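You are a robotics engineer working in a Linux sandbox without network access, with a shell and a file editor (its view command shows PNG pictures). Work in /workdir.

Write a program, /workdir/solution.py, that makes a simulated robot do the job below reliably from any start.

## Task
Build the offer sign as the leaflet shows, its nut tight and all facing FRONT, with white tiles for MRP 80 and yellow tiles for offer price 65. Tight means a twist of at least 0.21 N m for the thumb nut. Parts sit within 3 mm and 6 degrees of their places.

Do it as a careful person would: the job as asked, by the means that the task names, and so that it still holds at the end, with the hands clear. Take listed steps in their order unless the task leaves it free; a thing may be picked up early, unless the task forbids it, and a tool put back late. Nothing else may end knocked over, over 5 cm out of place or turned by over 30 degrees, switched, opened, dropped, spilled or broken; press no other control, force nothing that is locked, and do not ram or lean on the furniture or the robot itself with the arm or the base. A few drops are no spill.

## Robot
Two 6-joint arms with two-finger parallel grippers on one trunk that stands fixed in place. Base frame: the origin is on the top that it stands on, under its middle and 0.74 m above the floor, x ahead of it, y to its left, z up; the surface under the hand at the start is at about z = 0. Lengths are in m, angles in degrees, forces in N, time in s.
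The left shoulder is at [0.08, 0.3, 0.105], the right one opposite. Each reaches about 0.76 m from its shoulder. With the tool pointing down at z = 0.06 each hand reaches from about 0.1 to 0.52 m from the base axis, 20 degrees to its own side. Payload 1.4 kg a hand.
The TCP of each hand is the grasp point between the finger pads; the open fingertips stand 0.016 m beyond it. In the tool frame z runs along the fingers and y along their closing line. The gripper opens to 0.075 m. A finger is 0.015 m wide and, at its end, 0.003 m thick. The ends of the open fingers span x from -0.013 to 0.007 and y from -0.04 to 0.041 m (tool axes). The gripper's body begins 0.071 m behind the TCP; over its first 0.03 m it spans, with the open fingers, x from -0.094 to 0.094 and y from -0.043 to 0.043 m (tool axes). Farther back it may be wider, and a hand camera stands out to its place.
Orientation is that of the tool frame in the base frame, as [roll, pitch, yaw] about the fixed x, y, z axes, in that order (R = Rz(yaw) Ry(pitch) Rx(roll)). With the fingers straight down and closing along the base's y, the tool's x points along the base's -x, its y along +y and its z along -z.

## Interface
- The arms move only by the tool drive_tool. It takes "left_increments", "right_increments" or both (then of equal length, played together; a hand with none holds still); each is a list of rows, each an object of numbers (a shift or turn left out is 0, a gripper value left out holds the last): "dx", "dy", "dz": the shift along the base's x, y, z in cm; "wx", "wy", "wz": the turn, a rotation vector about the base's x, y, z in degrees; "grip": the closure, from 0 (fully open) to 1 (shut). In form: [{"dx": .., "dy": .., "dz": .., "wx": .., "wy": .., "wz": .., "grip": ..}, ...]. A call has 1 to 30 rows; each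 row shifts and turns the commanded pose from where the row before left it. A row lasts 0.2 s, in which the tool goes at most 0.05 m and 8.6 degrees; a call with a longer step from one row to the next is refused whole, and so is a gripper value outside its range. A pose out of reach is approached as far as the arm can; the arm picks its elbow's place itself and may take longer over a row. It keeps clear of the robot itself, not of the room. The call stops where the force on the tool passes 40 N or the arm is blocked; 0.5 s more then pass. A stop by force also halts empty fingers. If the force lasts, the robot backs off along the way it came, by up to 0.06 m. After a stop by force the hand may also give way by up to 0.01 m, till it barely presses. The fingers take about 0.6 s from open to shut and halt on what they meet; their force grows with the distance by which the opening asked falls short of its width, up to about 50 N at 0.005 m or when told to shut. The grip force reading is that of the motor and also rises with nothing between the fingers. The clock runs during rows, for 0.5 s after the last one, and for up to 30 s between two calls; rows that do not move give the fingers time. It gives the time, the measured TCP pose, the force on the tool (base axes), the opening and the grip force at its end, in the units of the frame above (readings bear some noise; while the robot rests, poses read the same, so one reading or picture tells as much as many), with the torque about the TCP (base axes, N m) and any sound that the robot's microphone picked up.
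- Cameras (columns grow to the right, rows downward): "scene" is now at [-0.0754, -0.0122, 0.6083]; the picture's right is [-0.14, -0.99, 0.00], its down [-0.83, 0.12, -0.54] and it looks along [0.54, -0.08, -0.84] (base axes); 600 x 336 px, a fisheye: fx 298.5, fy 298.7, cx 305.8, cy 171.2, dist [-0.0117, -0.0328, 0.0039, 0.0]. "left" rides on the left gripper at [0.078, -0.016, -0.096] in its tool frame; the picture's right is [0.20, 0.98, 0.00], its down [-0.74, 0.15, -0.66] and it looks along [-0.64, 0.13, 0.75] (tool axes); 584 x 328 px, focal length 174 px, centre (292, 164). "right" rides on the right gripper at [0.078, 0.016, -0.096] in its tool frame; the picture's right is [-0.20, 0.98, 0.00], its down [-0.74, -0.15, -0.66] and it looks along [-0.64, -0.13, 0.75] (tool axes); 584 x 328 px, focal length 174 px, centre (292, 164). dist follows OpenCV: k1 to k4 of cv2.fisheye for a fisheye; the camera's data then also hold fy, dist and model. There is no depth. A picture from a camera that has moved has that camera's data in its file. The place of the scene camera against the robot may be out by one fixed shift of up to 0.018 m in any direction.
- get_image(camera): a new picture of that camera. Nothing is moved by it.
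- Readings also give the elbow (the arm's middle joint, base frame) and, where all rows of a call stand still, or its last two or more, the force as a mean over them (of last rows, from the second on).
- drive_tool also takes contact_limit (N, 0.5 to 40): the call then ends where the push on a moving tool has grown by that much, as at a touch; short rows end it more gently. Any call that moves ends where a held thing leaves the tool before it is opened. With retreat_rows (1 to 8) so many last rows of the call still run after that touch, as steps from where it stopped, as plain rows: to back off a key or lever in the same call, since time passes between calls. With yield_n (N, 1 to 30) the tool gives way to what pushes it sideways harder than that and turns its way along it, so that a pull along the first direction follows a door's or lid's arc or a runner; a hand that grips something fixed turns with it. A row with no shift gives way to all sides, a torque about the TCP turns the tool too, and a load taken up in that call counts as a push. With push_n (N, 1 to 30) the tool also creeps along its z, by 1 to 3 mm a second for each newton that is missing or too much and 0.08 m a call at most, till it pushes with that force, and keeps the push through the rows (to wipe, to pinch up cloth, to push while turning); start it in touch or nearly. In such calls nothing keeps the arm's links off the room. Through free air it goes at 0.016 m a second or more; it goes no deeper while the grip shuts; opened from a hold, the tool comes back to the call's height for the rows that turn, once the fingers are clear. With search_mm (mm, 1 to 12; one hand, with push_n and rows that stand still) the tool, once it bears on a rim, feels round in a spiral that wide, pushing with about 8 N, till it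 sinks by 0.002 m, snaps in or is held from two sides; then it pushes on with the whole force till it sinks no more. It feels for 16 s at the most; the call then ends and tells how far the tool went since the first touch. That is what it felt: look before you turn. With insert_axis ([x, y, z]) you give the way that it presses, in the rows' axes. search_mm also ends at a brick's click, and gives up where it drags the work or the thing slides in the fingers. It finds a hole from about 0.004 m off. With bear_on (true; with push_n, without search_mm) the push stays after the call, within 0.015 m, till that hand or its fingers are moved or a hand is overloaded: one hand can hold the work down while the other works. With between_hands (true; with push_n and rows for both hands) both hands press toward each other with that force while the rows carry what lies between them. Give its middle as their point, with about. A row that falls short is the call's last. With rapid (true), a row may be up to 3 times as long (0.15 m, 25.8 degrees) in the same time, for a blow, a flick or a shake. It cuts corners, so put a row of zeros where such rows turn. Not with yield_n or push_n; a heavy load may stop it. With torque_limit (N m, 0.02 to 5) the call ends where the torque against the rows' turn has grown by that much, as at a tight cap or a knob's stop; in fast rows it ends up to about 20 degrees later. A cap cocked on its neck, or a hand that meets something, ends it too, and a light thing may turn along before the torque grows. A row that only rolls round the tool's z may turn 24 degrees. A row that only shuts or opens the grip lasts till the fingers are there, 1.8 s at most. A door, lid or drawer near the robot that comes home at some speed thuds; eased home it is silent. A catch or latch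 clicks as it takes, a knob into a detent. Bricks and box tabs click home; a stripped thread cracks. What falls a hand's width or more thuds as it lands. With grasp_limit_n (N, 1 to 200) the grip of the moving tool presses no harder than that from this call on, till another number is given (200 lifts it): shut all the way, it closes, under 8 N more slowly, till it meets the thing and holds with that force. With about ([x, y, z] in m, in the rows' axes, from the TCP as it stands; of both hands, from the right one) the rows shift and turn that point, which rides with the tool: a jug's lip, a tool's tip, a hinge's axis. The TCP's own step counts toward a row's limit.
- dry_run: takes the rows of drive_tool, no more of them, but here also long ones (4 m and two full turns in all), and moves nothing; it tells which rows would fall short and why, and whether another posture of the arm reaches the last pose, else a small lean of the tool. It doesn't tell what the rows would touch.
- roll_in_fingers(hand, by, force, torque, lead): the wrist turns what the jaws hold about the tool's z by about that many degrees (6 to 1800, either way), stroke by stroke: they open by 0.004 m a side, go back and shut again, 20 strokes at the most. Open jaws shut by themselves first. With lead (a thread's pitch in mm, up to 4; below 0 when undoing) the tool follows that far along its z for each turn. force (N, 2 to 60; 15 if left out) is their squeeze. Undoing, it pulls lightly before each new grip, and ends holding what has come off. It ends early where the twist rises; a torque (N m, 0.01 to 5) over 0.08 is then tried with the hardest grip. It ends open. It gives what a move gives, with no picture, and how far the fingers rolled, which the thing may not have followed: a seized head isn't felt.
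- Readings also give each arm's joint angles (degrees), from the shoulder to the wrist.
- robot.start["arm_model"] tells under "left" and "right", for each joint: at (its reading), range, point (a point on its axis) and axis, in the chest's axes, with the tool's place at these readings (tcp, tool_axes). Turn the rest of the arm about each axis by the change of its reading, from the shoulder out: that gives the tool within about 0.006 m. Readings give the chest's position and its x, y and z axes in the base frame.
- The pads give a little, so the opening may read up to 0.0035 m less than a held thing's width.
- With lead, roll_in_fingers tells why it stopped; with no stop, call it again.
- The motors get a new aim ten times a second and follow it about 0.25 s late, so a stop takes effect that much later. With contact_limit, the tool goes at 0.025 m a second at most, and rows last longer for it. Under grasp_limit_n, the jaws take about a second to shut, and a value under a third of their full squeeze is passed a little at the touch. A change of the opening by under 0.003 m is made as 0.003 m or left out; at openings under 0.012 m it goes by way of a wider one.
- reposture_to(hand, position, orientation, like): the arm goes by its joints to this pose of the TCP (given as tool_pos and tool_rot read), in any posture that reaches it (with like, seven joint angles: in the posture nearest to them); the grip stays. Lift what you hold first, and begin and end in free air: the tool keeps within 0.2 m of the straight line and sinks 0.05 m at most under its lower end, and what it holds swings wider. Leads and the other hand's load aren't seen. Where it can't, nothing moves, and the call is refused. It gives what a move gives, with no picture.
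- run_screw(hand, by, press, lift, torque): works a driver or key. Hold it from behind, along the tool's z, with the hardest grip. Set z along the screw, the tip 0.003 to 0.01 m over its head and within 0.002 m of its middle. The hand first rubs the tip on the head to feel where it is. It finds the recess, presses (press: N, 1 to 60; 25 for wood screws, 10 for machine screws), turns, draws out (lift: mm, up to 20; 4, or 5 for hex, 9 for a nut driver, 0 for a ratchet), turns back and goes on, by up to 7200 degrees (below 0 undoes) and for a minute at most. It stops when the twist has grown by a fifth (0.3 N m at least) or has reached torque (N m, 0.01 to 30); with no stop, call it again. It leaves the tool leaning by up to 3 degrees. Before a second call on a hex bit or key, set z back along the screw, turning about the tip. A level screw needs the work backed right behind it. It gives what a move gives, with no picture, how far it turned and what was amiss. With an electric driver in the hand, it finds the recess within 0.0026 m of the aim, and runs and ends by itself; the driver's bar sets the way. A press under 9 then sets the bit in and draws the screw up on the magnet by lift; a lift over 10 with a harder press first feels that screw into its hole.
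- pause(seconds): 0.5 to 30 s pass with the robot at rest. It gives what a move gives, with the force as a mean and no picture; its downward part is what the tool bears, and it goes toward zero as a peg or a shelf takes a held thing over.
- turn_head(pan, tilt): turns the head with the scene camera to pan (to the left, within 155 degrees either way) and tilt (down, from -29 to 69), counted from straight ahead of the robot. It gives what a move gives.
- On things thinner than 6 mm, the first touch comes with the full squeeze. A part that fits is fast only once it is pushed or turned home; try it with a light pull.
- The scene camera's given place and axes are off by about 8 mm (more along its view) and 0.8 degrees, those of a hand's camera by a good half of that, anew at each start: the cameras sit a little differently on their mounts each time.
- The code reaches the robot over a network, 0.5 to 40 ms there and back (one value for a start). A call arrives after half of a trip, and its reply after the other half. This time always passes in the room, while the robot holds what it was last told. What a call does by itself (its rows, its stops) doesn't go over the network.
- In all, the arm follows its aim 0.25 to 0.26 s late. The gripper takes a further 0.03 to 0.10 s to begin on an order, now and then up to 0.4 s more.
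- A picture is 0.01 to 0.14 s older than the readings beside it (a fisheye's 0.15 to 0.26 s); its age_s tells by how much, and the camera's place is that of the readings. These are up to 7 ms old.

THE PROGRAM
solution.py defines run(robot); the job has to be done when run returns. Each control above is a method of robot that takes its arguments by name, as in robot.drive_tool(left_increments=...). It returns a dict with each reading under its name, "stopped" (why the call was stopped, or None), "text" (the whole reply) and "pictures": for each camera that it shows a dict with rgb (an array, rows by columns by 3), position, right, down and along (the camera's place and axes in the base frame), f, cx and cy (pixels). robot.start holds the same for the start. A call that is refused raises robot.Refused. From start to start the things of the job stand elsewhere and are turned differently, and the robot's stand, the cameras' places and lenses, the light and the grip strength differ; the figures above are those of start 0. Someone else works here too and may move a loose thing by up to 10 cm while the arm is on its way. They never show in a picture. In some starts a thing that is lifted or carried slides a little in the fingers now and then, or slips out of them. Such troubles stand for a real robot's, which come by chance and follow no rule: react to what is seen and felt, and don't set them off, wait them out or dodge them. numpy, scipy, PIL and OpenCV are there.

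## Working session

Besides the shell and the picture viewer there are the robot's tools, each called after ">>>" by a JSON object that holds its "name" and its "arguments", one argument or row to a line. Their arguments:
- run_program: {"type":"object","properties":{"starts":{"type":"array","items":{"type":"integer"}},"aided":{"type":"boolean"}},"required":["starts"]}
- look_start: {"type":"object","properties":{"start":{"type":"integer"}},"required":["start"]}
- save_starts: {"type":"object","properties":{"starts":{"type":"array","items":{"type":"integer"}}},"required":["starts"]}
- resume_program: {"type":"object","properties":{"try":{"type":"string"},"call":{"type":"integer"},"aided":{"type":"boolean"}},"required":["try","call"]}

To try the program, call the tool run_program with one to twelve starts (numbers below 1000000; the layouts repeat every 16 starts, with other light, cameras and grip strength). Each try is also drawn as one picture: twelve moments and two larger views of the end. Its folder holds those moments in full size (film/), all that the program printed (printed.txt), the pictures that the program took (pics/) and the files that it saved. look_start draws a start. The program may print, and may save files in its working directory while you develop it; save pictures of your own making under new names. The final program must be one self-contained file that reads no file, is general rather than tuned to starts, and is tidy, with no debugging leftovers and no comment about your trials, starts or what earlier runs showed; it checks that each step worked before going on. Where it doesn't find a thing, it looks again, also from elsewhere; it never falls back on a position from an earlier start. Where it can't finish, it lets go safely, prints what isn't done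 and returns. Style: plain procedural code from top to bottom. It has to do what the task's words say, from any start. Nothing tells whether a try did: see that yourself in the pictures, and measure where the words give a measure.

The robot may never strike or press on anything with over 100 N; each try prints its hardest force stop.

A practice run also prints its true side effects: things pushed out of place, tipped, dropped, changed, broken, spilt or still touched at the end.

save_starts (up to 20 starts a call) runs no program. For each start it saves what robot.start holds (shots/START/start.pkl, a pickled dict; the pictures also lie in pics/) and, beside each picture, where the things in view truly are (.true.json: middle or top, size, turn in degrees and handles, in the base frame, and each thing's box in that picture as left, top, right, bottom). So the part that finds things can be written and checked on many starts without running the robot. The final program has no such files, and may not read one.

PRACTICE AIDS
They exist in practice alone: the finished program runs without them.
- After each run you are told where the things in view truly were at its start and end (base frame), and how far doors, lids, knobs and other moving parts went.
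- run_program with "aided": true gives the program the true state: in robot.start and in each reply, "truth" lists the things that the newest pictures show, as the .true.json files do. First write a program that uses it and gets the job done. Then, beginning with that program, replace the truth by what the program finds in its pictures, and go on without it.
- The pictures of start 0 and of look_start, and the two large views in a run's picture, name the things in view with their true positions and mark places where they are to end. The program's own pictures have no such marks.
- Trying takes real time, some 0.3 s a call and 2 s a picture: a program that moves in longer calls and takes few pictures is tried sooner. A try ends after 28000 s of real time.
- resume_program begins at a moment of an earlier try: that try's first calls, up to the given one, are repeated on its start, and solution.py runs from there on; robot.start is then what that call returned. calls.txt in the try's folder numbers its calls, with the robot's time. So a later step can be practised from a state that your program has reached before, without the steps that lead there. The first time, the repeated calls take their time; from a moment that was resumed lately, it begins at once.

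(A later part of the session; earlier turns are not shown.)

>>> {"name": "run_program", "arguments": {
  "starts": [21,25,26,28,30,6,36,37,38,39,40,41],
  "aided": true
}}

```text
start 21: the program ran to its end; ended at 1193 s after 743 calls; force stops 0; side effects: none; picture: runs/029_start21/film.png
truly, at the start (base frame, m): sign foot middle [0.349, -0.065, 0.068], turned 176.0 degrees; sign column middle [0.349, 0.051, 0.035], turned 30.0 degrees; price rail middle [0.142, -0.099, 0.017], turned 107.0 degrees; zero tile middle [0.24, -0.19, 0.037], turned -90.0 degrees; eight tile middle [0.24, -0.29, 0.037], turned -90.0 degrees; five tile middle [0.31, -0.19, 0.037], turned -90.0 degrees; six tile middle [0.31, -0.24, 0.037], turned -90.0 degrees; header board middle [0.335, 0.222, 0.071], turned 0.0 degrees; thumb nut middle [0.244, 0.073, 0.008], turned 46.0 degrees; seven tile middle [0.31, -0.29, 0.037], turned -90.0 degrees; three tile middle [0.24, -0.24, 0.037], turned -90.0 degrees; rose soap carton middle [0.371, 0.46, 0.043], turned -93.0 degrees; flush block carton middle [0.449, 0.46, 0.035], turned -88.0 degrees; moth ball carton middle [0.293, 0.46, 0.037], turned -89.0 degrees; air freshener carton middle [0.215, 0.46, 0.039], turned -86.0 degrees; rose soap carton middle [0.371, 0.555, 0.043], turned -88.0 degrees
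truly, at the end (base frame, m): sign foot middle [0.208, 0.055, 0.068], turned -50.0 degrees; sign column middle [0.207, 0.054, 0.051], turned 130.0 degrees; price rail middle [0.208, 0.055, 0.103], turned -50.0 degrees; zero tile middle [0.175, 0.096, 0.135], turned -50.0 degrees; eight tile middle [0.148, 0.128, 0.135], turned -50.0 degrees; five tile middle [0.269, -0.017, 0.135], turned -50.0 degrees; six tile middle [0.241, 0.015, 0.135], turned -51.0 degrees; header board middle [0.208, 0.055, 0.169], turned -50.0 degrees; thumb nut middle [0.208, 0.055, 0.128], turned -76.0 degrees; rose soap carton middle [0.371, 0.46, 0.043], turned -93.0 degrees; moth ball carton middle [0.293, 0.46, 0.037], turned -89.0 degrees; rose soap carton middle [0.371, 0.555, 0.043], turned -88.0 degrees; moth ball carton middle [0.293, 0.555, 0.037], turned -93.0 degrees; air freshener carton middle [0.215, 0.46, 0.039], turned -86.0 degrees; flush block carton middle [0.449, 0.46, 0.035], turned -88.0 degrees; oats carton middle [0.345, -0.575, 0.02], turned -87.0 degrees
truly, parts that move: brown carton left top flap turns from 90 (shut) to 0 (open) degrees: 0 at the start, 0 to 0 on the way, 0 at the end

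start 25: the program ran to its end; ended at 1184 s after 730 calls; force stops 0; side effects: none; picture: runs/029_start25/film.png
truly, at the start (base frame, m): sign foot middle [0.42, -0.021, 0.068], turned 177.0 degrees; sign column middle [0.1, -0.022, 0.035], turned -21.0 degrees; price rail middle [0.399, -0.281, 0.017], turned -91.0 degrees; zero tile middle [0.24, -0.29, 0.037], turned -90.0 degrees; eight tile middle [0.24, -0.39, 0.037], turned -90.0 degrees; five tile middle [0.31, -0.29, 0.037], turned -90.0 degrees; six tile middle [0.31, -0.34, 0.037], turned -90.0 degrees; header board middle [0.335, 0.125, 0.071], turned 0.0 degrees; thumb nut middle [0.261, -0.011, 0.008], turned 91.0 degrees; rose soap carton middle [0.371, 0.36, 0.043], turned -93.0 degrees; flush block carton middle [0.449, 0.36, 0.035], turned -88.0 degrees; moth ball carton middle [0.293, 0.36, 0.037], turned -89.0 degrees; seven tile middle [0.31, -0.39, 0.037], turned -90.0 degrees; rose soap carton middle [0.371, 0.455, 0.043], turned -88.0 degrees; three tile middle [0.24, -0.34, 0.037], turned -90.0 degrees; flush block carton middle [0.449, 0.455, 0.035], turned -92.0 degrees
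truly, at the end (base frame, m): sign foot middle [0.226, -0.115, 0.068], turned -112.0 degrees; sign column middle [0.227, -0.114, 0.051], turned -66.0 degrees; price rail middle [0.226, -0.115, 0.103], turned -112.0 degrees; zero tile middle [0.245, -0.067, 0.135], turned -112.0 degrees; eight tile middle [0.261, -0.027, 0.135], turned -112.0 degrees; five tile middle [0.192, -0.202, 0.135], turned -112.0 degrees; six tile middle [0.207, -0.164, 0.135], turned -112.0 degrees; header board middle [0.226, -0.115, 0.169], turned -112.0 degrees; thumb nut middle [0.226, -0.115, 0.128], turned 36.0 degrees; seven tile middle [0.31, -0.39, 0.037], turned -90.0 degrees; rose soap carton middle [0.371, 0.455, 0.043], turned -88.0 degrees; moth ball carton middle [0.293, 0.455, 0.037], turned -93.0 degrees; rose soap carton middle [0.371, 0.36, 0.043], turned -93.0 degrees; moth ball carton middle [0.293, 0.36, 0.037], turned -89.0 degrees; flush block carton middle [0.449, 0.455, 0.035], turned -92.0 degrees; air freshener carton middle [0.215, 0.455, 0.039], turned -89.0 degrees

start 26: the program ran to its end; ended at 1129 s after 685 calls; force stops 0; side effects: none; picture: runs/029_start26/film.png
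truly, at the start (base frame, m): sign foot middle [0.254, -0.202, 0.068], turned -12.0 degrees; price rail middle [0.453, -0.243, 0.017], turned -86.0 degrees; zero tile middle [0.29, -0.34, 0.037], turned -90.0 degrees; eight tile middle [0.29, -0.44, 0.037], turned -90.0 degrees; five tile middle [0.36, -0.34, 0.037], turned -90.0 degrees; six tile middle [0.36, -0.39, 0.037], turned -90.0 degrees; header board middle [0.385, 0.075, 0.071], turned 0.0 degrees; thumb nut middle [0.246, -0.022, 0.008], turned 82.0 degrees; rose soap carton middle [0.421, 0.31, 0.043], turned -93.0 degrees; moth ball carton middle [0.343, 0.31, 0.037], turned -89.0 degrees; flush block carton middle [0.499, 0.31, 0.035], turned -88.0 degrees; rose soap carton middle [0.421, 0.405, 0.043], turned -88.0 degrees; moth ball carton middle [0.343, 0.405, 0.037], turned -93.0 degrees; air freshener carton middle [0.265, 0.31, 0.039], turned -86.0 degrees; three tile middle [0.29, -0.39, 0.037], turned -90.0 degrees; flush block carton middle [0.499, 0.405, 0.035], turned -92.0 degrees
truly, at the end (base frame, m): sign foot middle [0.251, -0.161, 0.068], turned 1.0 degrees; sign column middle [0.252, -0.162, 0.051], turned -45.0 degrees; price rail middle [0.252, -0.16, 0.103], turned 0.0 degrees; zero tile middle [0.2, -0.161, 0.135], turned 0.0 degrees; eight tile middle [0.157, -0.161, 0.135], turned 0.0 degrees; five tile middle [0.346, -0.16, 0.135], turned 0.0 degrees; six tile middle [0.303, -0.16, 0.135], turned 0.0 degrees; header board middle [0.252, -0.161, 0.169], turned 0.0 degrees; thumb nut middle [0.251, -0.161, 0.128], turned 74.0 degrees; seven tile middle [0.36, -0.44, 0.037], turned -90.0 degrees; moth ball carton middle [0.343, 0.405, 0.037], turned -93.0 degrees; rose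 soap carton middle [0.421, 0.405, 0.043], turned -88.0 degrees; air freshener carton middle [0.265, 0.405, 0.039], turned -89.0 degrees; three tile middle [0.29, -0.39, 0.037], turned -90.0 degrees; moth ball carton middle [0.343, 0.31, 0.037], turned -89.0 degrees; rose soap carton middle [0.421, 0.31, 0.043], turned -93.0 degrees

start 28: the program ran to its end; ended at 1066 s after 669 calls; force stops 0; side effects: none; picture: runs/029_start28/film.png
truly, at the start (base frame, m): sign foot middle [0.21, 0.082, 0.068], turned 142.0 degrees; sign column middle [0.265, -0.113, 0.035], turned -36.0 degrees; price rail middle [0.464, -0.178, 0.017], turned 110.0 degrees; zero tile middle [0.29, -0.19, 0.037], turned -90.0 degrees; eight tile middle [0.29, -0.29, 0.037], turned -90.0 degrees; five tile middle [0.36, -0.19, 0.037], turned -90.0 degrees; six tile middle [0.36, -0.24, 0.037], turned -90.0 degrees; header board middle [0.385, 0.222, 0.071], turned 0.0 degrees; thumb nut middle [0.367, 0.073, 0.008], turned -118.0 degrees; seven tile middle [0.36, -0.29, 0.037], turned -90.0 degrees; three tile middle [0.29, -0.24, 0.037], turned -90.0 degrees; rose soap carton middle [0.421, 0.46, 0.043], turned -93.0 degrees; moth ball carton middle [0.343, 0.46, 0.037], turned -89.0 degrees; flush block carton middle [0.499, 0.46, 0.035], turned -88.0 degrees; air freshener carton middle [0.265, 0.46, 0.039], turned -86.0 degrees; rose soap carton middle [0.421, 0.555, 0.043], turned -88.0 degrees
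truly, at the end (base frame, m): sign foot middle [0.21, -0.021, 0.068], turned -120.0 degrees; sign column middle [0.211, -0.02, 0.051], turned -6.0 degrees; price rail middle [0.21, -0.02, 0.103], turned -121.0 degrees; zero tile middle [0.237, 0.024, 0.135], turned -120.0 degrees; eight tile middle [0.258, 0.06, 0.135], turned -121.0 degrees; five tile middle [0.162, -0.101, 0.135], turned -121.0 degrees; six tile middle [0.184, -0.065, 0.135], turned -121.0 degrees; header board middle [0.21, -0.02, 0.169], turned -121.0 degrees; thumb nut middle [0.21, -0.021, 0.128], turned -131.0 degrees; moth ball carton middle [0.343, 0.46, 0.037], turned -89.0 degrees; air freshener carton middle [0.265, 0.46, 0.039], turned -86.0 degrees; rose soap carton middle [0.421, 0.46, 0.043], turned -93.0 degrees; moth ball carton middle [0.343, 0.555, 0.037], turned -93.0 degrees; air freshener carton middle [0.265, 0.555, 0.039], turned -89.0 degrees; rose soap carton middle [0.421, 0.555, 0.043], turned -88.0 degrees; oats carton middle [0.395, -0.575, 0.02], turned -87.0 degrees
truly, parts that move: brown carton left top flap turns from 90 (shut) to 0 (open) degrees: 0 at the start, 0 to 0 on the way, 0 at the end; brown carton left wall turns from 90 (shut) to 0 (open) degrees: 2 at the start, 2 to 2 on the way, 2 at the end

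start 30: the program ran to its end; ended at 1331 s after 816 calls; force stops 0; side effects: none; picture: runs/029_start30/film.png
truly, at the start (base frame, m): sign foot middle [0.342, -0.166, 0.068], turned 14.0 degrees; sign column middle [0.25, -0.051, 0.035], turned 130.0 degrees; price rail middle [0.176, -0.196, 0.017], turned -94.0 degrees; zero tile middle [0.29, -0.29, 0.037], turned -90.0 degrees; eight tile middle [0.29, -0.39, 0.037], turned -90.0 degrees; five tile middle [0.36, -0.29, 0.037], turned -90.0 degrees; six tile middle [0.36, -0.34, 0.037], turned -90.0 degrees; header board middle [0.385, 0.125, 0.071], turned 0.0 degrees; thumb nut middle [0.319, 0.024, 0.008], turned -134.0 degrees; rose soap carton middle [0.421, 0.36, 0.043], turned -93.0 degrees; moth ball carton middle [0.343, 0.36, 0.037], turned -89.0 degrees; seven tile middle [0.36, -0.39, 0.037], turned -90.0 degrees; three tile middle [0.29, -0.34, 0.037], turned -90.0 degrees; flush block carton middle [0.499, 0.36, 0.035], turned -88.0 degrees; air freshener carton middle [0.265, 0.36, 0.039], turned -86.0 degrees; rose soap carton middle [0.421, 0.455, 0.043], turned -88.0 degrees
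truly, at the end (base frame, m): sign foot middle [0.194, -0.027, 0.068], turned -59.0 degrees; sign column middle [0.194, -0.027, 0.051], turned 52.0 degrees; price rail middle [0.195, -0.026, 0.103], turned -59.0 degrees; zero tile middle [0.169, 0.019, 0.135], turned -59.0 degrees; eight tile middle [0.146, 0.055, 0.135], turned -58.0 degrees; five tile middle [0.244, -0.107, 0.135], turned -59.0 degrees; six tile middle [0.222, -0.07, 0.135], turned -59.0 degrees; header board middle [0.194, -0.026, 0.169], turned -59.0 degrees; thumb nut middle [0.194, -0.027, 0.128], turned -172.0 degrees; moth ball carton middle [0.343, 0.455, 0.037], turned -93.0 degrees; air freshener carton middle [0.265, 0.455, 0.039], turned -89.0 degrees; rose soap carton middle [0.421, 0.455, 0.043], turned -88.0 degrees; moth ball carton middle [0.343, 0.36, 0.037], turned -89.0 degrees; seven tile middle [0.36, -0.39, 0.037], turned -90.0 degrees; air freshener carton middle [0.265, 0.36, 0.039], turned -86.0 degrees; rose soap carton middle [0.421, 0.36, 0.043], turned -93.0 degrees

start 6: the program ran to its end; ended at 532 s after 191 calls; force stops 0; side effects: none; picture: runs/029_start6/film.png
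truly, at the start (base frame, m): sign foot middle [0.286, 0.032, 0.068], turned -171.0 degrees; sign column middle [0.382, 0.36, 0.035], turned 127.0 degrees; price rail middle [0.283, -0.069, 0.017], turned -180.0 degrees; zero tile middle [0.19, -0.14, 0.037], turned -90.0 degrees; eight tile middle [0.19, -0.24, 0.037], turned -90.0 degrees; five tile middle [0.26, -0.14, 0.037], turned -90.0 degrees; six tile middle [0.26, -0.19, 0.037], turned -90.0 degrees; header board middle [0.285, 0.278, 0.071], turned 0.0 degrees; thumb nut middle [0.232, 0.19, 0.008], turned -90.0 degrees; seven tile middle [0.26, -0.24, 0.037], turned -90.0 degrees; flush block carton middle [0.399, 0.51, 0.035], turned -88.0 degrees; rose soap carton middle [0.321, 0.51, 0.043], turned -93.0 degrees; three tile middle [0.19, -0.19, 0.037], turned -90.0 degrees; oats carton middle [0.295, -0.525, 0.02], turned -87.0 degrees; moth ball carton middle [0.243, 0.51, 0.037], turned -89.0 degrees; salt carton middle [0.195, -0.525, 0.018], turned -94.0 degrees
truly, at the end (base frame, m): sign foot middle [0.214, 0.09, 0.068], turned -40.0 degrees; sign column middle [0.382, 0.36, 0.035], turned 127.0 degrees; price rail middle [0.385, -0.181, 0.017], turned -100.0 degrees; zero tile middle [0.19, -0.14, 0.037], turned -90.0 degrees; eight tile middle [0.19, -0.24, 0.037], turned -90.0 degrees; five tile middle [0.26, -0.14, 0.037], turned -90.0 degrees; six tile middle [0.26, -0.19, 0.037], turned -90.0 degrees; header board middle [0.285, 0.278, 0.071], turned 0.0 degrees; thumb nut middle [0.232, 0.19, 0.008], turned -90.0 degrees; rose soap carton middle [0.321, 0.51, 0.043], turned -93.0 degrees; flush block carton middle [0.399, 0.51, 0.035], turned -88.0 degrees; moth ball carton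 middle [0.243, 0.51, 0.037], turned -89.0 degrees; rose soap carton middle [0.321, 0.605, 0.043], turned -88.0 degrees; oats carton middle [0.295, -0.525, 0.02], turned -87.0 degrees; flush block carton middle [0.399, 0.605, 0.035], turned -92.0 degrees; salt carton middle [0.195, -0.525, 0.018], turned -94.0 degrees
truly, parts that move: brown carton left top flap turns from 90 (shut) to 0 (open) degrees: 0 at the start, 0 to 0 on the way, 0 at the end; brown carton left wall turns from 90 (shut) to 0 (open) degrees: 2 at the start, 2 to 2 on the way, 2 at the end
Setback: there is no spot to set the column aside
Setback: there is no spot to set the column aside
Setback: there is no spot to set the column aside
Setback: there is no spot to set the column aside
Setback: there is no spot to set the column aside
Setback: there is no spot to set the column aside
Setback: there is no spot to set the column aside
Setback: there is no spot to set the column aside
Not done: mount failed

start 36: the program ran to its end; ended at 1211 s after 752 calls; force stops 0; side effects: none; picture: runs/029_start36/film.png
truly, at the start (base frame, m): sign foot middle [0.25, -0.135, 0.068], turned 134.0 degrees; sign column middle [0.51, 0.203, 0.035], turned -158.0 degrees; price rail middle [0.474, -0.071, 0.017], turned 72.0 degrees; zero tile middle [0.29, -0.29, 0.037], turned -90.0 degrees; eight tile middle [0.29, -0.39, 0.037], turned -90.0 degrees; five tile middle [0.36, -0.29, 0.037], turned -90.0 degrees; six tile middle [0.36, -0.34, 0.037], turned -90.0 degrees; header board middle [0.385, 0.125, 0.071], turned 0.0 degrees; thumb nut middle [0.323, 0.01, 0.008], turned 81.0 degrees; rose soap carton middle [0.421, 0.36, 0.043], turned -93.0 degrees;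 moth ball carton middle [0.343, 0.36, 0.037], turned -89.0 degrees; seven tile middle [0.36, -0.39, 0.037], turned -90.0 degrees; three tile middle [0.29, -0.34, 0.037], turned -90.0 degrees; flush block carton middle [0.499, 0.36, 0.035], turned -88.0 degrees; air freshener carton middle [0.265, 0.36, 0.039], turned -86.0 degrees; rose soap carton middle [0.421, 0.455, 0.043], turned -88.0 degrees
truly, at the end (base frame, m): sign foot middle [0.202, -0.088, 0.068], turned -119.0 degrees; sign column middle [0.203, -0.088, 0.051], turned 151.0 degrees; price rail middle [0.202, -0.087, 0.103], turned -119.0 degrees; zero tile middle [0.227, -0.041, 0.135], turned -118.0 degrees; eight tile middle [0.247, -0.005, 0.135], turned -119.0 degrees; five tile middle [0.156, -0.169, 0.135], turned -119.0 degrees; six tile middle [0.177, -0.132, 0.135], turned -119.0 degrees; header board middle [0.202, -0.088, 0.169], turned -119.0 degrees; thumb nut middle [0.202, -0.088, 0.128], turned -94.0 degrees; moth ball carton middle [0.343, 0.455, 0.037], turned -93.0 degrees; air freshener carton middle [0.265, 0.455, 0.039], turned -89.0 degrees; rose soap carton middle [0.421, 0.455, 0.043], turned -88.0 degrees; seven tile middle [0.36, -0.39, 0.037], turned -90.0 degrees; moth ball carton middle [0.343, 0.36, 0.037], turned -89.0 degrees; air freshener carton middle [0.265, 0.36, 0.039], turned -86.0 degrees; rose soap carton middle [0.421, 0.36, 0.043], turned -93.0 degrees

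start 37: the program ran to its end; ended at 1694 s after 1062 calls; force stops 0; side effects: none; picture: runs/029_start37/film.png
truly, at the start (base frame, m): sign foot middle [0.349, -0.065, 0.068], turned 176.0 degrees; sign column middle [0.349, 0.051, 0.035], turned 30.0 degrees; price rail middle [0.142, -0.099, 0.017], turned 107.0 degrees; zero tile middle [0.24, -0.19, 0.037], turned -90.0 degrees; eight tile middle [0.24, -0.29, 0.037], turned -90.0 degrees; five tile middle [0.31, -0.19, 0.037], turned -90.0 degrees; six tile middle [0.31, -0.24, 0.037], turned -90.0 degrees; header board middle [0.335, 0.222, 0.071], turned 0.0 degrees; thumb nut middle [0.244, 0.073, 0.008], turned 46.0 degrees; seven tile middle [0.31, -0.29, 0.037], turned -90.0 degrees; three tile middle [0.24, -0.24, 0.037], turned -90.0 degrees; rose soap carton middle [0.371, 0.46, 0.043], turned -93.0 degrees; flush block carton middle [0.449, 0.46, 0.035], turned -88.0 degrees; moth ball carton middle [0.293, 0.46, 0.037], turned -89.0 degrees; air freshener carton middle [0.215, 0.46, 0.039], turned -86.0 degrees; rose soap carton middle [0.371, 0.555, 0.043], turned -88.0 degrees
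truly, at the end (base frame, m): sign foot middle [0.165, 0.037, 0.068], turned -51.0 degrees; sign column middle [0.166, 0.037, 0.051], turned 175.0 degrees; price rail middle [0.165, 0.038, 0.103], turned -51.0 degrees; zero tile middle [0.133, 0.078, 0.135], turned -52.0 degrees; eight tile middle [0.106, 0.112, 0.135], turned -51.0 degrees; five tile middle [0.224, -0.036, 0.135], turned -52.0 degrees; six tile middle [0.198, -0.003, 0.135], turned -51.0 degrees; header board middle [0.165, 0.037, 0.169], turned -51.0 degrees; thumb nut middle [0.165, 0.037, 0.128], turned 144.0 degrees; rose soap carton middle [0.371, 0.46, 0.043], turned -93.0 degrees; moth ball carton middle [0.293, 0.46, 0.037], turned -89.0 degrees; rose soap carton middle [0.371, 0.555, 0.043], turned -88.0 degrees; moth ball carton middle [0.293, 0.555, 0.037], turned -93.0 degrees; flush block carton middle [0.449, 0.46, 0.035], turned -88.0 degrees; air freshener carton middle [0.215, 0.46, 0.039], turned -86.0 degrees; oats carton middle [0.345, -0.575, 0.02], turned -87.0 degrees
truly, parts that move: brown carton left top flap turns from 90 (shut) to 0 (open) degrees: 0 at the start, 0 to 0 on the way, 0 at the end
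Setback: something has been moved
Setback: the left arm stopped: stopped in row 11 (left hand): the held thing left the tool; the commanded pose is now the measured one
Setback: the left arm stopped: stopped in row 7 (left hand): the held thing left the tool; the commanded pose is now the measured one
Setback: the rail has turned with the nut

start 38: the program ran to its end; ended at 1992 s after 1472 calls; force stops 0; side effects: none; picture: runs/029_start38/film.png
truly, at the start (base frame, m): sign foot middle [0.286, 0.032, 0.068], turned -171.0 degrees; sign column middle [0.382, 0.36, 0.035], turned 127.0 degrees; price rail middle [0.283, -0.069, 0.017], turned -180.0 degrees; zero tile middle [0.19, -0.14, 0.037], turned -90.0 degrees; eight tile middle [0.19, -0.24, 0.037], turned -90.0 degrees; five tile middle [0.26, -0.14, 0.037], turned -90.0 degrees; six tile middle [0.26, -0.19, 0.037], turned -90.0 degrees; header board middle [0.285, 0.278, 0.071], turned 0.0 degrees; thumb nut middle [0.232, 0.19, 0.008], turned -90.0 degrees; seven tile middle [0.26, -0.24, 0.037], turned -90.0 degrees; flush block carton middle [0.399, 0.51, 0.035], turned -88.0 degrees; rose soap carton middle [0.321, 0.51, 0.043], turned -93.0 degrees; three tile middle [0.19, -0.19, 0.037], turned -90.0 degrees; oats carton middle [0.295, -0.525, 0.02], turned -87.0 degrees; moth ball carton middle [0.243, 0.51, 0.037], turned -89.0 degrees; salt carton middle [0.195, -0.525, 0.018], turned -94.0 degrees
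truly, at the end (base frame, m): sign foot middle [0.174, 0.078, 0.068], turned -81.0 degrees; sign column middle [0.174, 0.077, 0.051], turned 68.0 degrees; price rail middle [0.173, 0.078, 0.103], turned -81.0 degrees; zero tile middle [0.165, 0.13, 0.135], turned -82.0 degrees; eight tile middle [0.16, 0.171, 0.135], turned -81.0 degrees; five tile middle [0.187, -0.014, 0.135], turned -82.0 degrees; six tile middle [0.181, 0.027, 0.135], turned -81.0 degrees; header board middle [0.173, 0.078, 0.169], turned -81.0 degrees; thumb nut middle [0.174, 0.078, 0.128], turned 164.0 degrees; rose soap carton middle [0.321, 0.51, 0.043], turned -93.0 degrees; flush block carton middle [0.399, 0.51, 0.035], turned -88.0 degrees; moth ball carton middle [0.243, 0.51, 0.037], turned -89.0 degrees; rose soap carton middle [0.321, 0.605, 0.043], turned -88.0 degrees; oats carton middle [0.295, -0.525, 0.02], turned -87.0 degrees; flush block carton middle [0.399, 0.605, 0.035], turned -92.0 degrees; salt carton middle [0.195, -0.525, 0.018], turned -94.0 degrees
truly, parts that move: brown carton left top flap turns from 90 (shut) to 0 (open) degrees: 0 at the start, 0 to 0 on the way, 0 at the end; brown carton front top flap turns from 90 (shut) to 0 (open) degrees: 0 at the start, 0 to 0 on the way, 0 at the end; brown carton left wall turns from 90 (shut) to 0 (open) degrees: 2 at the start, 2 to 2 on the way, 2 at the end
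Setback: something has been moved
Setback: the fingers don't get round the tile 2
Setback: the header doesn't go in
Setback: the header doesn't go in
Setback: the header doesn't go in
Setback: the header doesn't go in

start 39: the program ran to its end; ended at 1257 s after 827 calls; force stops 0; side effects: none; picture: runs/029_start39/film.png
truly, at the start (base frame, m): sign foot middle [0.166, 0.052, 0.068], turned 90.0 degrees; sign column middle [0.382, -0.04, 0.035], turned -171.0 degrees; price rail middle [0.438, 0.038, 0.017], turned 92.0 degrees; zero tile middle [0.19, -0.14, 0.037], turned -90.0 degrees; eight tile middle [0.19, -0.24, 0.037], turned -90.0 degrees; five tile middle [0.26, -0.14, 0.037], turned -90.0 degrees; six tile middle [0.26, -0.19, 0.037], turned -90.0 degrees; header board middle [0.285, 0.278, 0.071], turned 0.0 degrees; thumb nut middle [0.287, 0.078, 0.008], turned -7.0 degrees; seven tile middle [0.26, -0.24, 0.037], turned -90.0 degrees; flush block carton middle [0.399, 0.51, 0.035], turned -88.0 degrees; rose soap carton middle [0.321, 0.51, 0.043], turned -93.0 degrees; three tile middle [0.19, -0.19, 0.037], turned -90.0 degrees; oats carton middle [0.295, -0.525, 0.02], turned -87.0 degrees; moth ball carton middle [0.243, 0.51, 0.037], turned -89.0 degrees; leaflet middle [0.571, -0.059, 0.133], turned -90.0 degrees
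truly, at the end (base frame, m): sign foot middle [0.258, 0.033, 0.068], turned -37.0 degrees; sign column middle [0.258, 0.034, 0.051], turned 154.0 degrees; price rail middle [0.258, 0.034, 0.103], turned 31.0 degrees; zero tile middle [0.19, -0.14, 0.037], turned -90.0 degrees; eight tile middle [0.19, -0.24, 0.037], turned -90.0 degrees; five tile middle [0.26, -0.14, 0.037], turned -90.0 degrees; six tile middle [0.26, -0.19, 0.037], turned -90.0 degrees; header board middle [0.285, 0.278, 0.071], turned 0.0 degrees; thumb nut middle [0.258, 0.033, 0.128], turned -46.0 degrees; three tile middle [0.19, -0.19, 0.037], turned -90.0 degrees; rose soap carton middle [0.321, 0.51, 0.043], turned -93.0 degrees; flush block carton middle [0.399, 0.51, 0.035], turned -88.0 degrees; seven tile middle [0.26, -0.24, 0.037], turned -90.0 degrees; moth ball carton middle [0.243, 0.51, 0.037], turned -89.0 degrees; rose soap carton middle [0.321, 0.605, 0.043], turned -88.0 degrees; flush block carton middle [0.399, 0.605, 0.035], turned -92.0 degrees
truly, parts that move: brown carton left wall turns from 90 (shut) to 0 (open) degrees: 2 at the start, 2 to 2 on the way, 2 at the end; brown carton left top flap turns from 90 (shut) to 0 (open) degrees: 0 at the start, 0 to 0 on the way, 0 at the end
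Setback: the fingers don't get round the nut
Setback: the fingers didn't close on the nut
Setback: the fingers don't get round the nut
Setback: the left arm stopped: stopped in row 11 (left hand): the held thing left the tool; the commanded pose is now the measured one
Setback: the fingers don't get round the nut
Setback: the left arm stopped: stopped in row 11 (left hand): the held thing left the tool; the commanded pose is now the measured one
Setback: the left arm stopped: stopped in row 7 (left hand): the held thing left the tool; the commanded pose is now the measured one
Setback: the rail has turned with the nut
Not done: tighten_nut failed

start 40: the program ran to its end; ended at 1177 s after 715 calls; force stops 0; side effects: none; picture: runs/029_start40/film.png
truly, at the start (base frame, m): sign foot middle [0.283, 0.006, 0.068], turned 3.0 degrees; sign column middle [0.216, 0.131, 0.035], turned -20.0 degrees; price rail middle [0.465, -0.017, 0.017], turned 83.0 degrees; zero tile middle [0.29, -0.19, 0.037], turned -90.0 degrees; eight tile middle [0.29, -0.29, 0.037], turned -90.0 degrees; five tile middle [0.36, -0.19, 0.037], turned -90.0 degrees; six tile middle [0.36, -0.24, 0.037], turned -90.0 degrees; header board middle [0.385, 0.222, 0.071], turned 0.0 degrees; thumb nut middle [0.365, 0.159, 0.008], turned 111.0 degrees; seven tile middle [0.36, -0.29, 0.037], turned -90.0 degrees; three tile middle [0.29, -0.24, 0.037], turned -90.0 degrees; rose soap carton middle [0.421, 0.46, 0.043], turned -93.0 degrees; moth ball carton middle [0.343, 0.46, 0.037], turned -89.0 degrees; flush block carton middle [0.499, 0.46, 0.035], turned -88.0 degrees; air freshener carton middle [0.265, 0.46, 0.039], turned -86.0 degrees; rose soap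 carton middle [0.421, 0.555, 0.043], turned -88.0 degrees
truly, at the end (base frame, m): sign foot middle [0.182, -0.043, 0.068], turned -65.0 degrees; sign column middle [0.182, -0.043, 0.051], turned 101.0 degrees; price rail middle [0.182, -0.044, 0.103], turned -66.0 degrees; zero tile middle [0.16, 0.003, 0.135], turned -65.0 degrees; eight tile middle [0.144, 0.041, 0.135], turned -66.0 degrees; five tile middle [0.221, -0.129, 0.135], turned -66.0 degrees; six tile middle [0.204, -0.092, 0.135], turned -66.0 degrees; header board middle [0.182, -0.044, 0.169], turned -66.0 degrees; thumb nut middle [0.182, -0.043, 0.128], turned 133.0 degrees; moth ball carton middle [0.343, 0.46, 0.037], turned -89.0 degrees; rose soap carton middle [0.421, 0.46, 0.043], turned -93.0 degrees; air freshener carton middle [0.265, 0.46, 0.039], turned -86.0 degrees; moth ball carton middle [0.343, 0.555, 0.037], turned -93.0 degrees; rose soap carton middle [0.421, 0.555, 0.043], turned -88.0 degrees; air freshener carton middle [0.265, 0.555, 0.039], turned -89.0 degrees; flush block carton middle [0.499, 0.46, 0.035], turned -88.0 degrees
truly, parts that move: brown carton left wall turns from 90 (shut) to 0 (open) degrees: 2 at the start, 2 to 2 on the way, 2 at the end; brown carton left top flap turns from 90 (shut) to 0 (open) degrees: 0 at the start, 0 to 0 on the way, 0 at the end

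start 41: the program ran to its end; ended at 1296 s after 855 calls; force stops 0; side effects: none; picture: runs/029_start41/film.png
truly, at the start (base frame, m): sign foot middle [0.42, -0.021, 0.068], turned 177.0 degrees; sign column middle [0.1, -0.022, 0.035], turned -21.0 degrees; price rail middle [0.399, -0.281, 0.017], turned -91.0 degrees; zero tile middle [0.24, -0.29, 0.037], turned -90.0 degrees; eight tile middle [0.24, -0.39, 0.037], turned -90.0 degrees; five tile middle [0.31, -0.29, 0.037], turned -90.0 degrees; six tile middle [0.31, -0.34, 0.037], turned -90.0 degrees; header board middle [0.335, 0.125, 0.071], turned 0.0 degrees; thumb nut middle [0.261, -0.011, 0.008], turned 91.0 degrees; rose soap carton middle [0.371, 0.36, 0.043], turned -93.0 degrees; flush block carton middle [0.449, 0.36, 0.035], turned -88.0 degrees; moth ball carton middle [0.293, 0.36, 0.037], turned -89.0 degrees; seven tile middle [0.31, -0.39, 0.037], turned -90.0 degrees; rose soap carton middle [0.371, 0.455, 0.043], turned -88.0 degrees; three tile middle [0.24, -0.34, 0.037], turned -90.0 degrees; flush block carton middle [0.449, 0.455, 0.035], turned -92.0 degrees
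truly, at the end (base frame, m): sign foot middle [0.198, -0.089, 0.068], turned -125.0 degrees; sign column middle [0.198, -0.089, 0.051], turned -145.0 degrees; price rail middle [0.198, -0.088, 0.103], turned -125.0 degrees; zero tile middle [0.228, -0.044, 0.135], turned -125.0 degrees; eight tile middle [0.252, -0.011, 0.135], turned -125.0 degrees; five tile middle [0.145, -0.165, 0.135], turned -125.0 degrees; six tile middle [0.168, -0.13, 0.135], turned -125.0 degrees; header board middle [0.198, -0.088, 0.169], turned -125.0 degrees; thumb nut middle [0.198, -0.089, 0.128], turned 29.0 degrees; seven tile middle [0.31, -0.39, 0.037], turned -90.0 degrees; rose soap carton middle [0.371, 0.455, 0.043], turned -88.0 degrees; moth ball carton middle [0.293, 0.455, 0.037], turned -93.0 degrees; rose soap carton middle [0.371, 0.36, 0.043], turned -93.0 degrees; moth ball carton middle [0.293, 0.36, 0.037], turned -89.0 degrees; three tile middle [0.24, -0.34, 0.037], turned -90.0 degrees; air freshener carton middle [0.215, 0.455, 0.039], turned -89.0 degrees
```

```bash
cd /workdir/dev; grep -A200 "placed nut" ../runs/029_start39/notes.txt | grep -v look | sed 's/  */ /g' | cut -c1-160 | head -60; grep -A200 "placed nut" ../runs/029_start37/notes.txt | grep -v look | sed 's/  */ /g' | cut -c1-160 | head -42 | tail -32
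```

```text
#513 606s placed nut [-0.1 0. 0.7 -0.2 -0. -0. ] err [-8.6 0.5 0.7 -0. ]
#530 614s SETBACK the fingers don't get round the nut
#552 630s stroke left -75 0.13 F=[ 2.4 -5.8 2.7] T=[-0.19, -0.22, 0.13] w=31.1 4.95 0.126
#562 642s stroke left -75 0.11 F=[ 3.4 -6.2 4.1] T=[-0.09, -0.16, 0.11] w=30.5 13 11.7
#571 655s stroke left -75 0.09 F=[ 4. -6.8 1.1] T=[-0.16, -0.27, 0.09] w=30.6 5.65 12.2
#579 669s stroke left -75 0.17 F=[ 3.8 -6. 2.1] T=[-0.2, -0.31, 0.17] w=30.6 6.17 10.6
#586 682s stroke left -75 0.1 F=[ 4.2 -5.8 1.8] T=[-0.24, -0.29, 0.1] w=30.5 5.67 11.4
#593 695s stroke left -75 0.11 F=[ 3.9 -6.3 2.2] T=[-0.17, -0.34, 0.11] w=30.5 5.29 11.9
#601 702s missed left F=[-1.4 0.2 -3.1] T=[0.03, 0.0, 0.06] w=0.0
#602 703s SETBACK the fingers didn't close on the nut
#619 710s SETBACK the fingers don't get round the nut
#642 728s stroke left -75 0.15 F=[ 1.8 -5.8 4. ] T=[-0.15, -0.3, 0.15] w=31.1 1.87 -2.88
#655 745s stroke left -75 0.08 F=[ 4. -7.4 -0.1] T=[-0.18, -0.27, 0.08] w=30.5 9.52 13.6
#666 759s stroke left -75 0.13 F=[ 2.9 -6.5 2.1] T=[-0.01, -0.14, 0.13] w=30.5 7.79 4.44
#675 775s stroke left -75 0.09 F=[ 3.6 -6.6 2.2] T=[-0.1, -0.23, 0.09] w=30.5 7.02 4.6
#684 793s stroke left -75 0.13 F=[ 3.1 -5.5 2.1] T=[-0.23, -0.37, 0.13] w=30.5 8.28 5.06
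#693 810s stroke left -75 0.11 F=[ 3.1 -5.7 0.7] T=[-0.26, -0.39, 0.11] w=30.6 5.87 5.36
#705 829s stroke left -75 0.16 F=[ 2.1 -3.8 1.7] T=[-0.25, -0.4, 0.16] w=30.9 2.51 -2.98
#717 850s stroke left -75 0.09 F=[ 3.5 -7. -3.1] T=[-0.21, -0.25, 0.09] w=30.4 10.9 15.2
#727 865s SETBACK the left arm stopped: stopped in row 11 (left hand): the held thing left the tool; the commanded pose is now the measured one
#746 887s SETBACK the fingers don't get round the nut
#763 906s SETBACK the left arm stopped: stopped in row 11 (left hand): the held thing left the tool; the commanded pose is now the measured one
#788 926s SETBACK the left arm stopped: stopped in row 7 (left hand): the held thing left the tool; the commanded pose is now the measured one
#809 943s stroke left 25 0.41 F=[-4.9 5.1 -0.2] T=[0.17, 0.04, 0.41] w=30.4 8.48 5.04
#818 951s stroke left 20 0.59 F=[-4. 4.7 -5.3] T=[0.12, 0.13, 0.59] w=30.1 7.04 4.48
#825 959s rail turn -111 0.8888889
#827 962s nut nut [ 0.2 0.5 120. -0.4 0.5 0.1] [ -0.3 0.3 86.1 0. -0.1 -111.2] err [-8.5 0.6 0. 0. ]
#827 962s SETBACK the rail has turned with the nut
#620 832s stroke left -75 0.09 F=[ 1. -3.9 2.1] T=[-0.41, -0.31, 0.09] w=30.7 4.63 1.68
#627 846s stroke left -75 0.11 F=[ 0.8 -4.1 1. ] T=[-0.34, -0.27, 0.11] w=30.7 3.69 2.66
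#634 863s stroke left -75 0.13 F=[ 1. -5. 1.7] T=[-0.36, -0.29, 0.13] w=30.4 4.93 2.82
#641 879s stroke left -75 0.14 F=[-0.1 -4.7 1.6] T=[-0.42, -0.29, 0.14] w=30.4 5.09 2.76
#648 895s stroke left -75 0.12 F=[-0. -4.3 2.2] T=[-0.4, -0.35, 0.12] w=30.4 5.11 2.65
#655 909s SETBACK the left arm stopped: stopped in row 11 (left hand): the held thing left the tool; the commanded pose is now the measured one
#672 925s SETBACK the left arm stopped: stopped in row 7 (left hand): the held thing left the tool; the commanded pose is now the measured one
#684 935s stroke left 25 0.26 F=[-1.8 5.8 -0. ] T=[-0.05, -0.17, 0.26] w=29.1 4.65 0.623
#690 939s stroke left 32 0.58 F=[-3.4 8. -7.1] T=[-0.16, -0.22, 0.58] w=30.7 4.92 1.62
#697 946s nut nut [ -0. -0. 119.7 -0.2 0.2 0. ] [ 0.3 0.3 85.8 -0.1 -0. 4.4] err [-2.8 2. -0.2 0. ]
#697 946s SETBACK the rail has turned with the nut
#710 963s stroke left 75 0.1 F=[ 1.6 -3.5 2.2] T=[-0.77, -0.05, -0.1] w=30.1 8.04 3.37
#717 972s nut nut [ 0.1 0. 120.1 -0.3 0.2 0. ] [ 0.1 0.2 85.8 -0. -0. 4.6] err [-2.6 1.7 0.2 0. ]
#717 972s SLIDE left [60. 0. 22.5 0. 0. 0. ] [162.5 38.9 85.9 -0. -0. -50.9]
#731 985s squared rail [-0.3 0.3 85.9 -0.1 0. 0.1] err [-2.5 1.1 0. 0.3]
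#743 999s stroke left -75 0.47 F=[ 2.8 -5.8 3.5] T=[-0.08, 0.01, 0.47] w=30.7 5.01 0.147
#750 1005s stroke left 32 0.62 F=[-3.2 7.9 -1.3] T=[-0.22, 0.02, 0.62] w=30.7 4.97 2.69
#757 1012s nut nut [ 0.1 0. 119.7 -0.3 0.2 0. ] [-0.6 0.5 85.8 -0. -0.1 -0. ] err [-2.3 1.4 -0.2 0. ]
#757 1012s CHECKPOINT step3
#759 1014s PICK tile 2 right 1 [ 0. 0. 53. 32.8 -0. 177. ]
#768 1021s lifted right F=[-0.4 0.2 -3.9] T=[-0.06, -0.01, -0.03] w=11.2
#783 1036s lined tile 2 [-1.4 0.8 0.1 -0.8 -0.1 -0.6] err [-2.3 2.1 -0.2 0.1]
#794 1043s lined tile 2 [-0.1 0.2 1. -0.7 -0.1 -0.4] err [-3. 1.6 -0.3 0.3]
#794 1043s CHECKPOINT e20
#795 1044s dip right [ 0.2 0.6 -2.2 -1. -0.5 -0.5] F=[-1. -3.6 -0.8] T=[-0.05, 0.06, 0.04] w=11.2
#797 1046s lower right -11.2 [ 0.5 0.2 -15.2 -0.9 -0.5 0.1] F=[2.1 9.9 5. ] T=[-0.13, 0.1, -0.08] w=11.2
#801 1049s placed tile 2 [ 0. 0.1 -0.2 -0.2 -0.1 0. ] err [-3. 1.7 -0.4 -0.3]
#801 1049s CHECKPOINT step4
#803 1052s PICK tile 0 right 1 [ 0. 0. 53. 32.8 -0. 177. ]
#815 1059s lifted right F=[ 0. -0.4 -4.3] T=[-0.02, -0.11, -0.01] w=11.2
#830 1074s lined tile 0 [-1.2 0.6 0.5 -0.6 0.3 -0.4] err [-3.1 2. -0.7 0.3]
#834 1077s lined tile 0 [-0.4 0. -0.8 -0.7 0.3 -0.2] err [-3. 2. -1. 0.5]
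```

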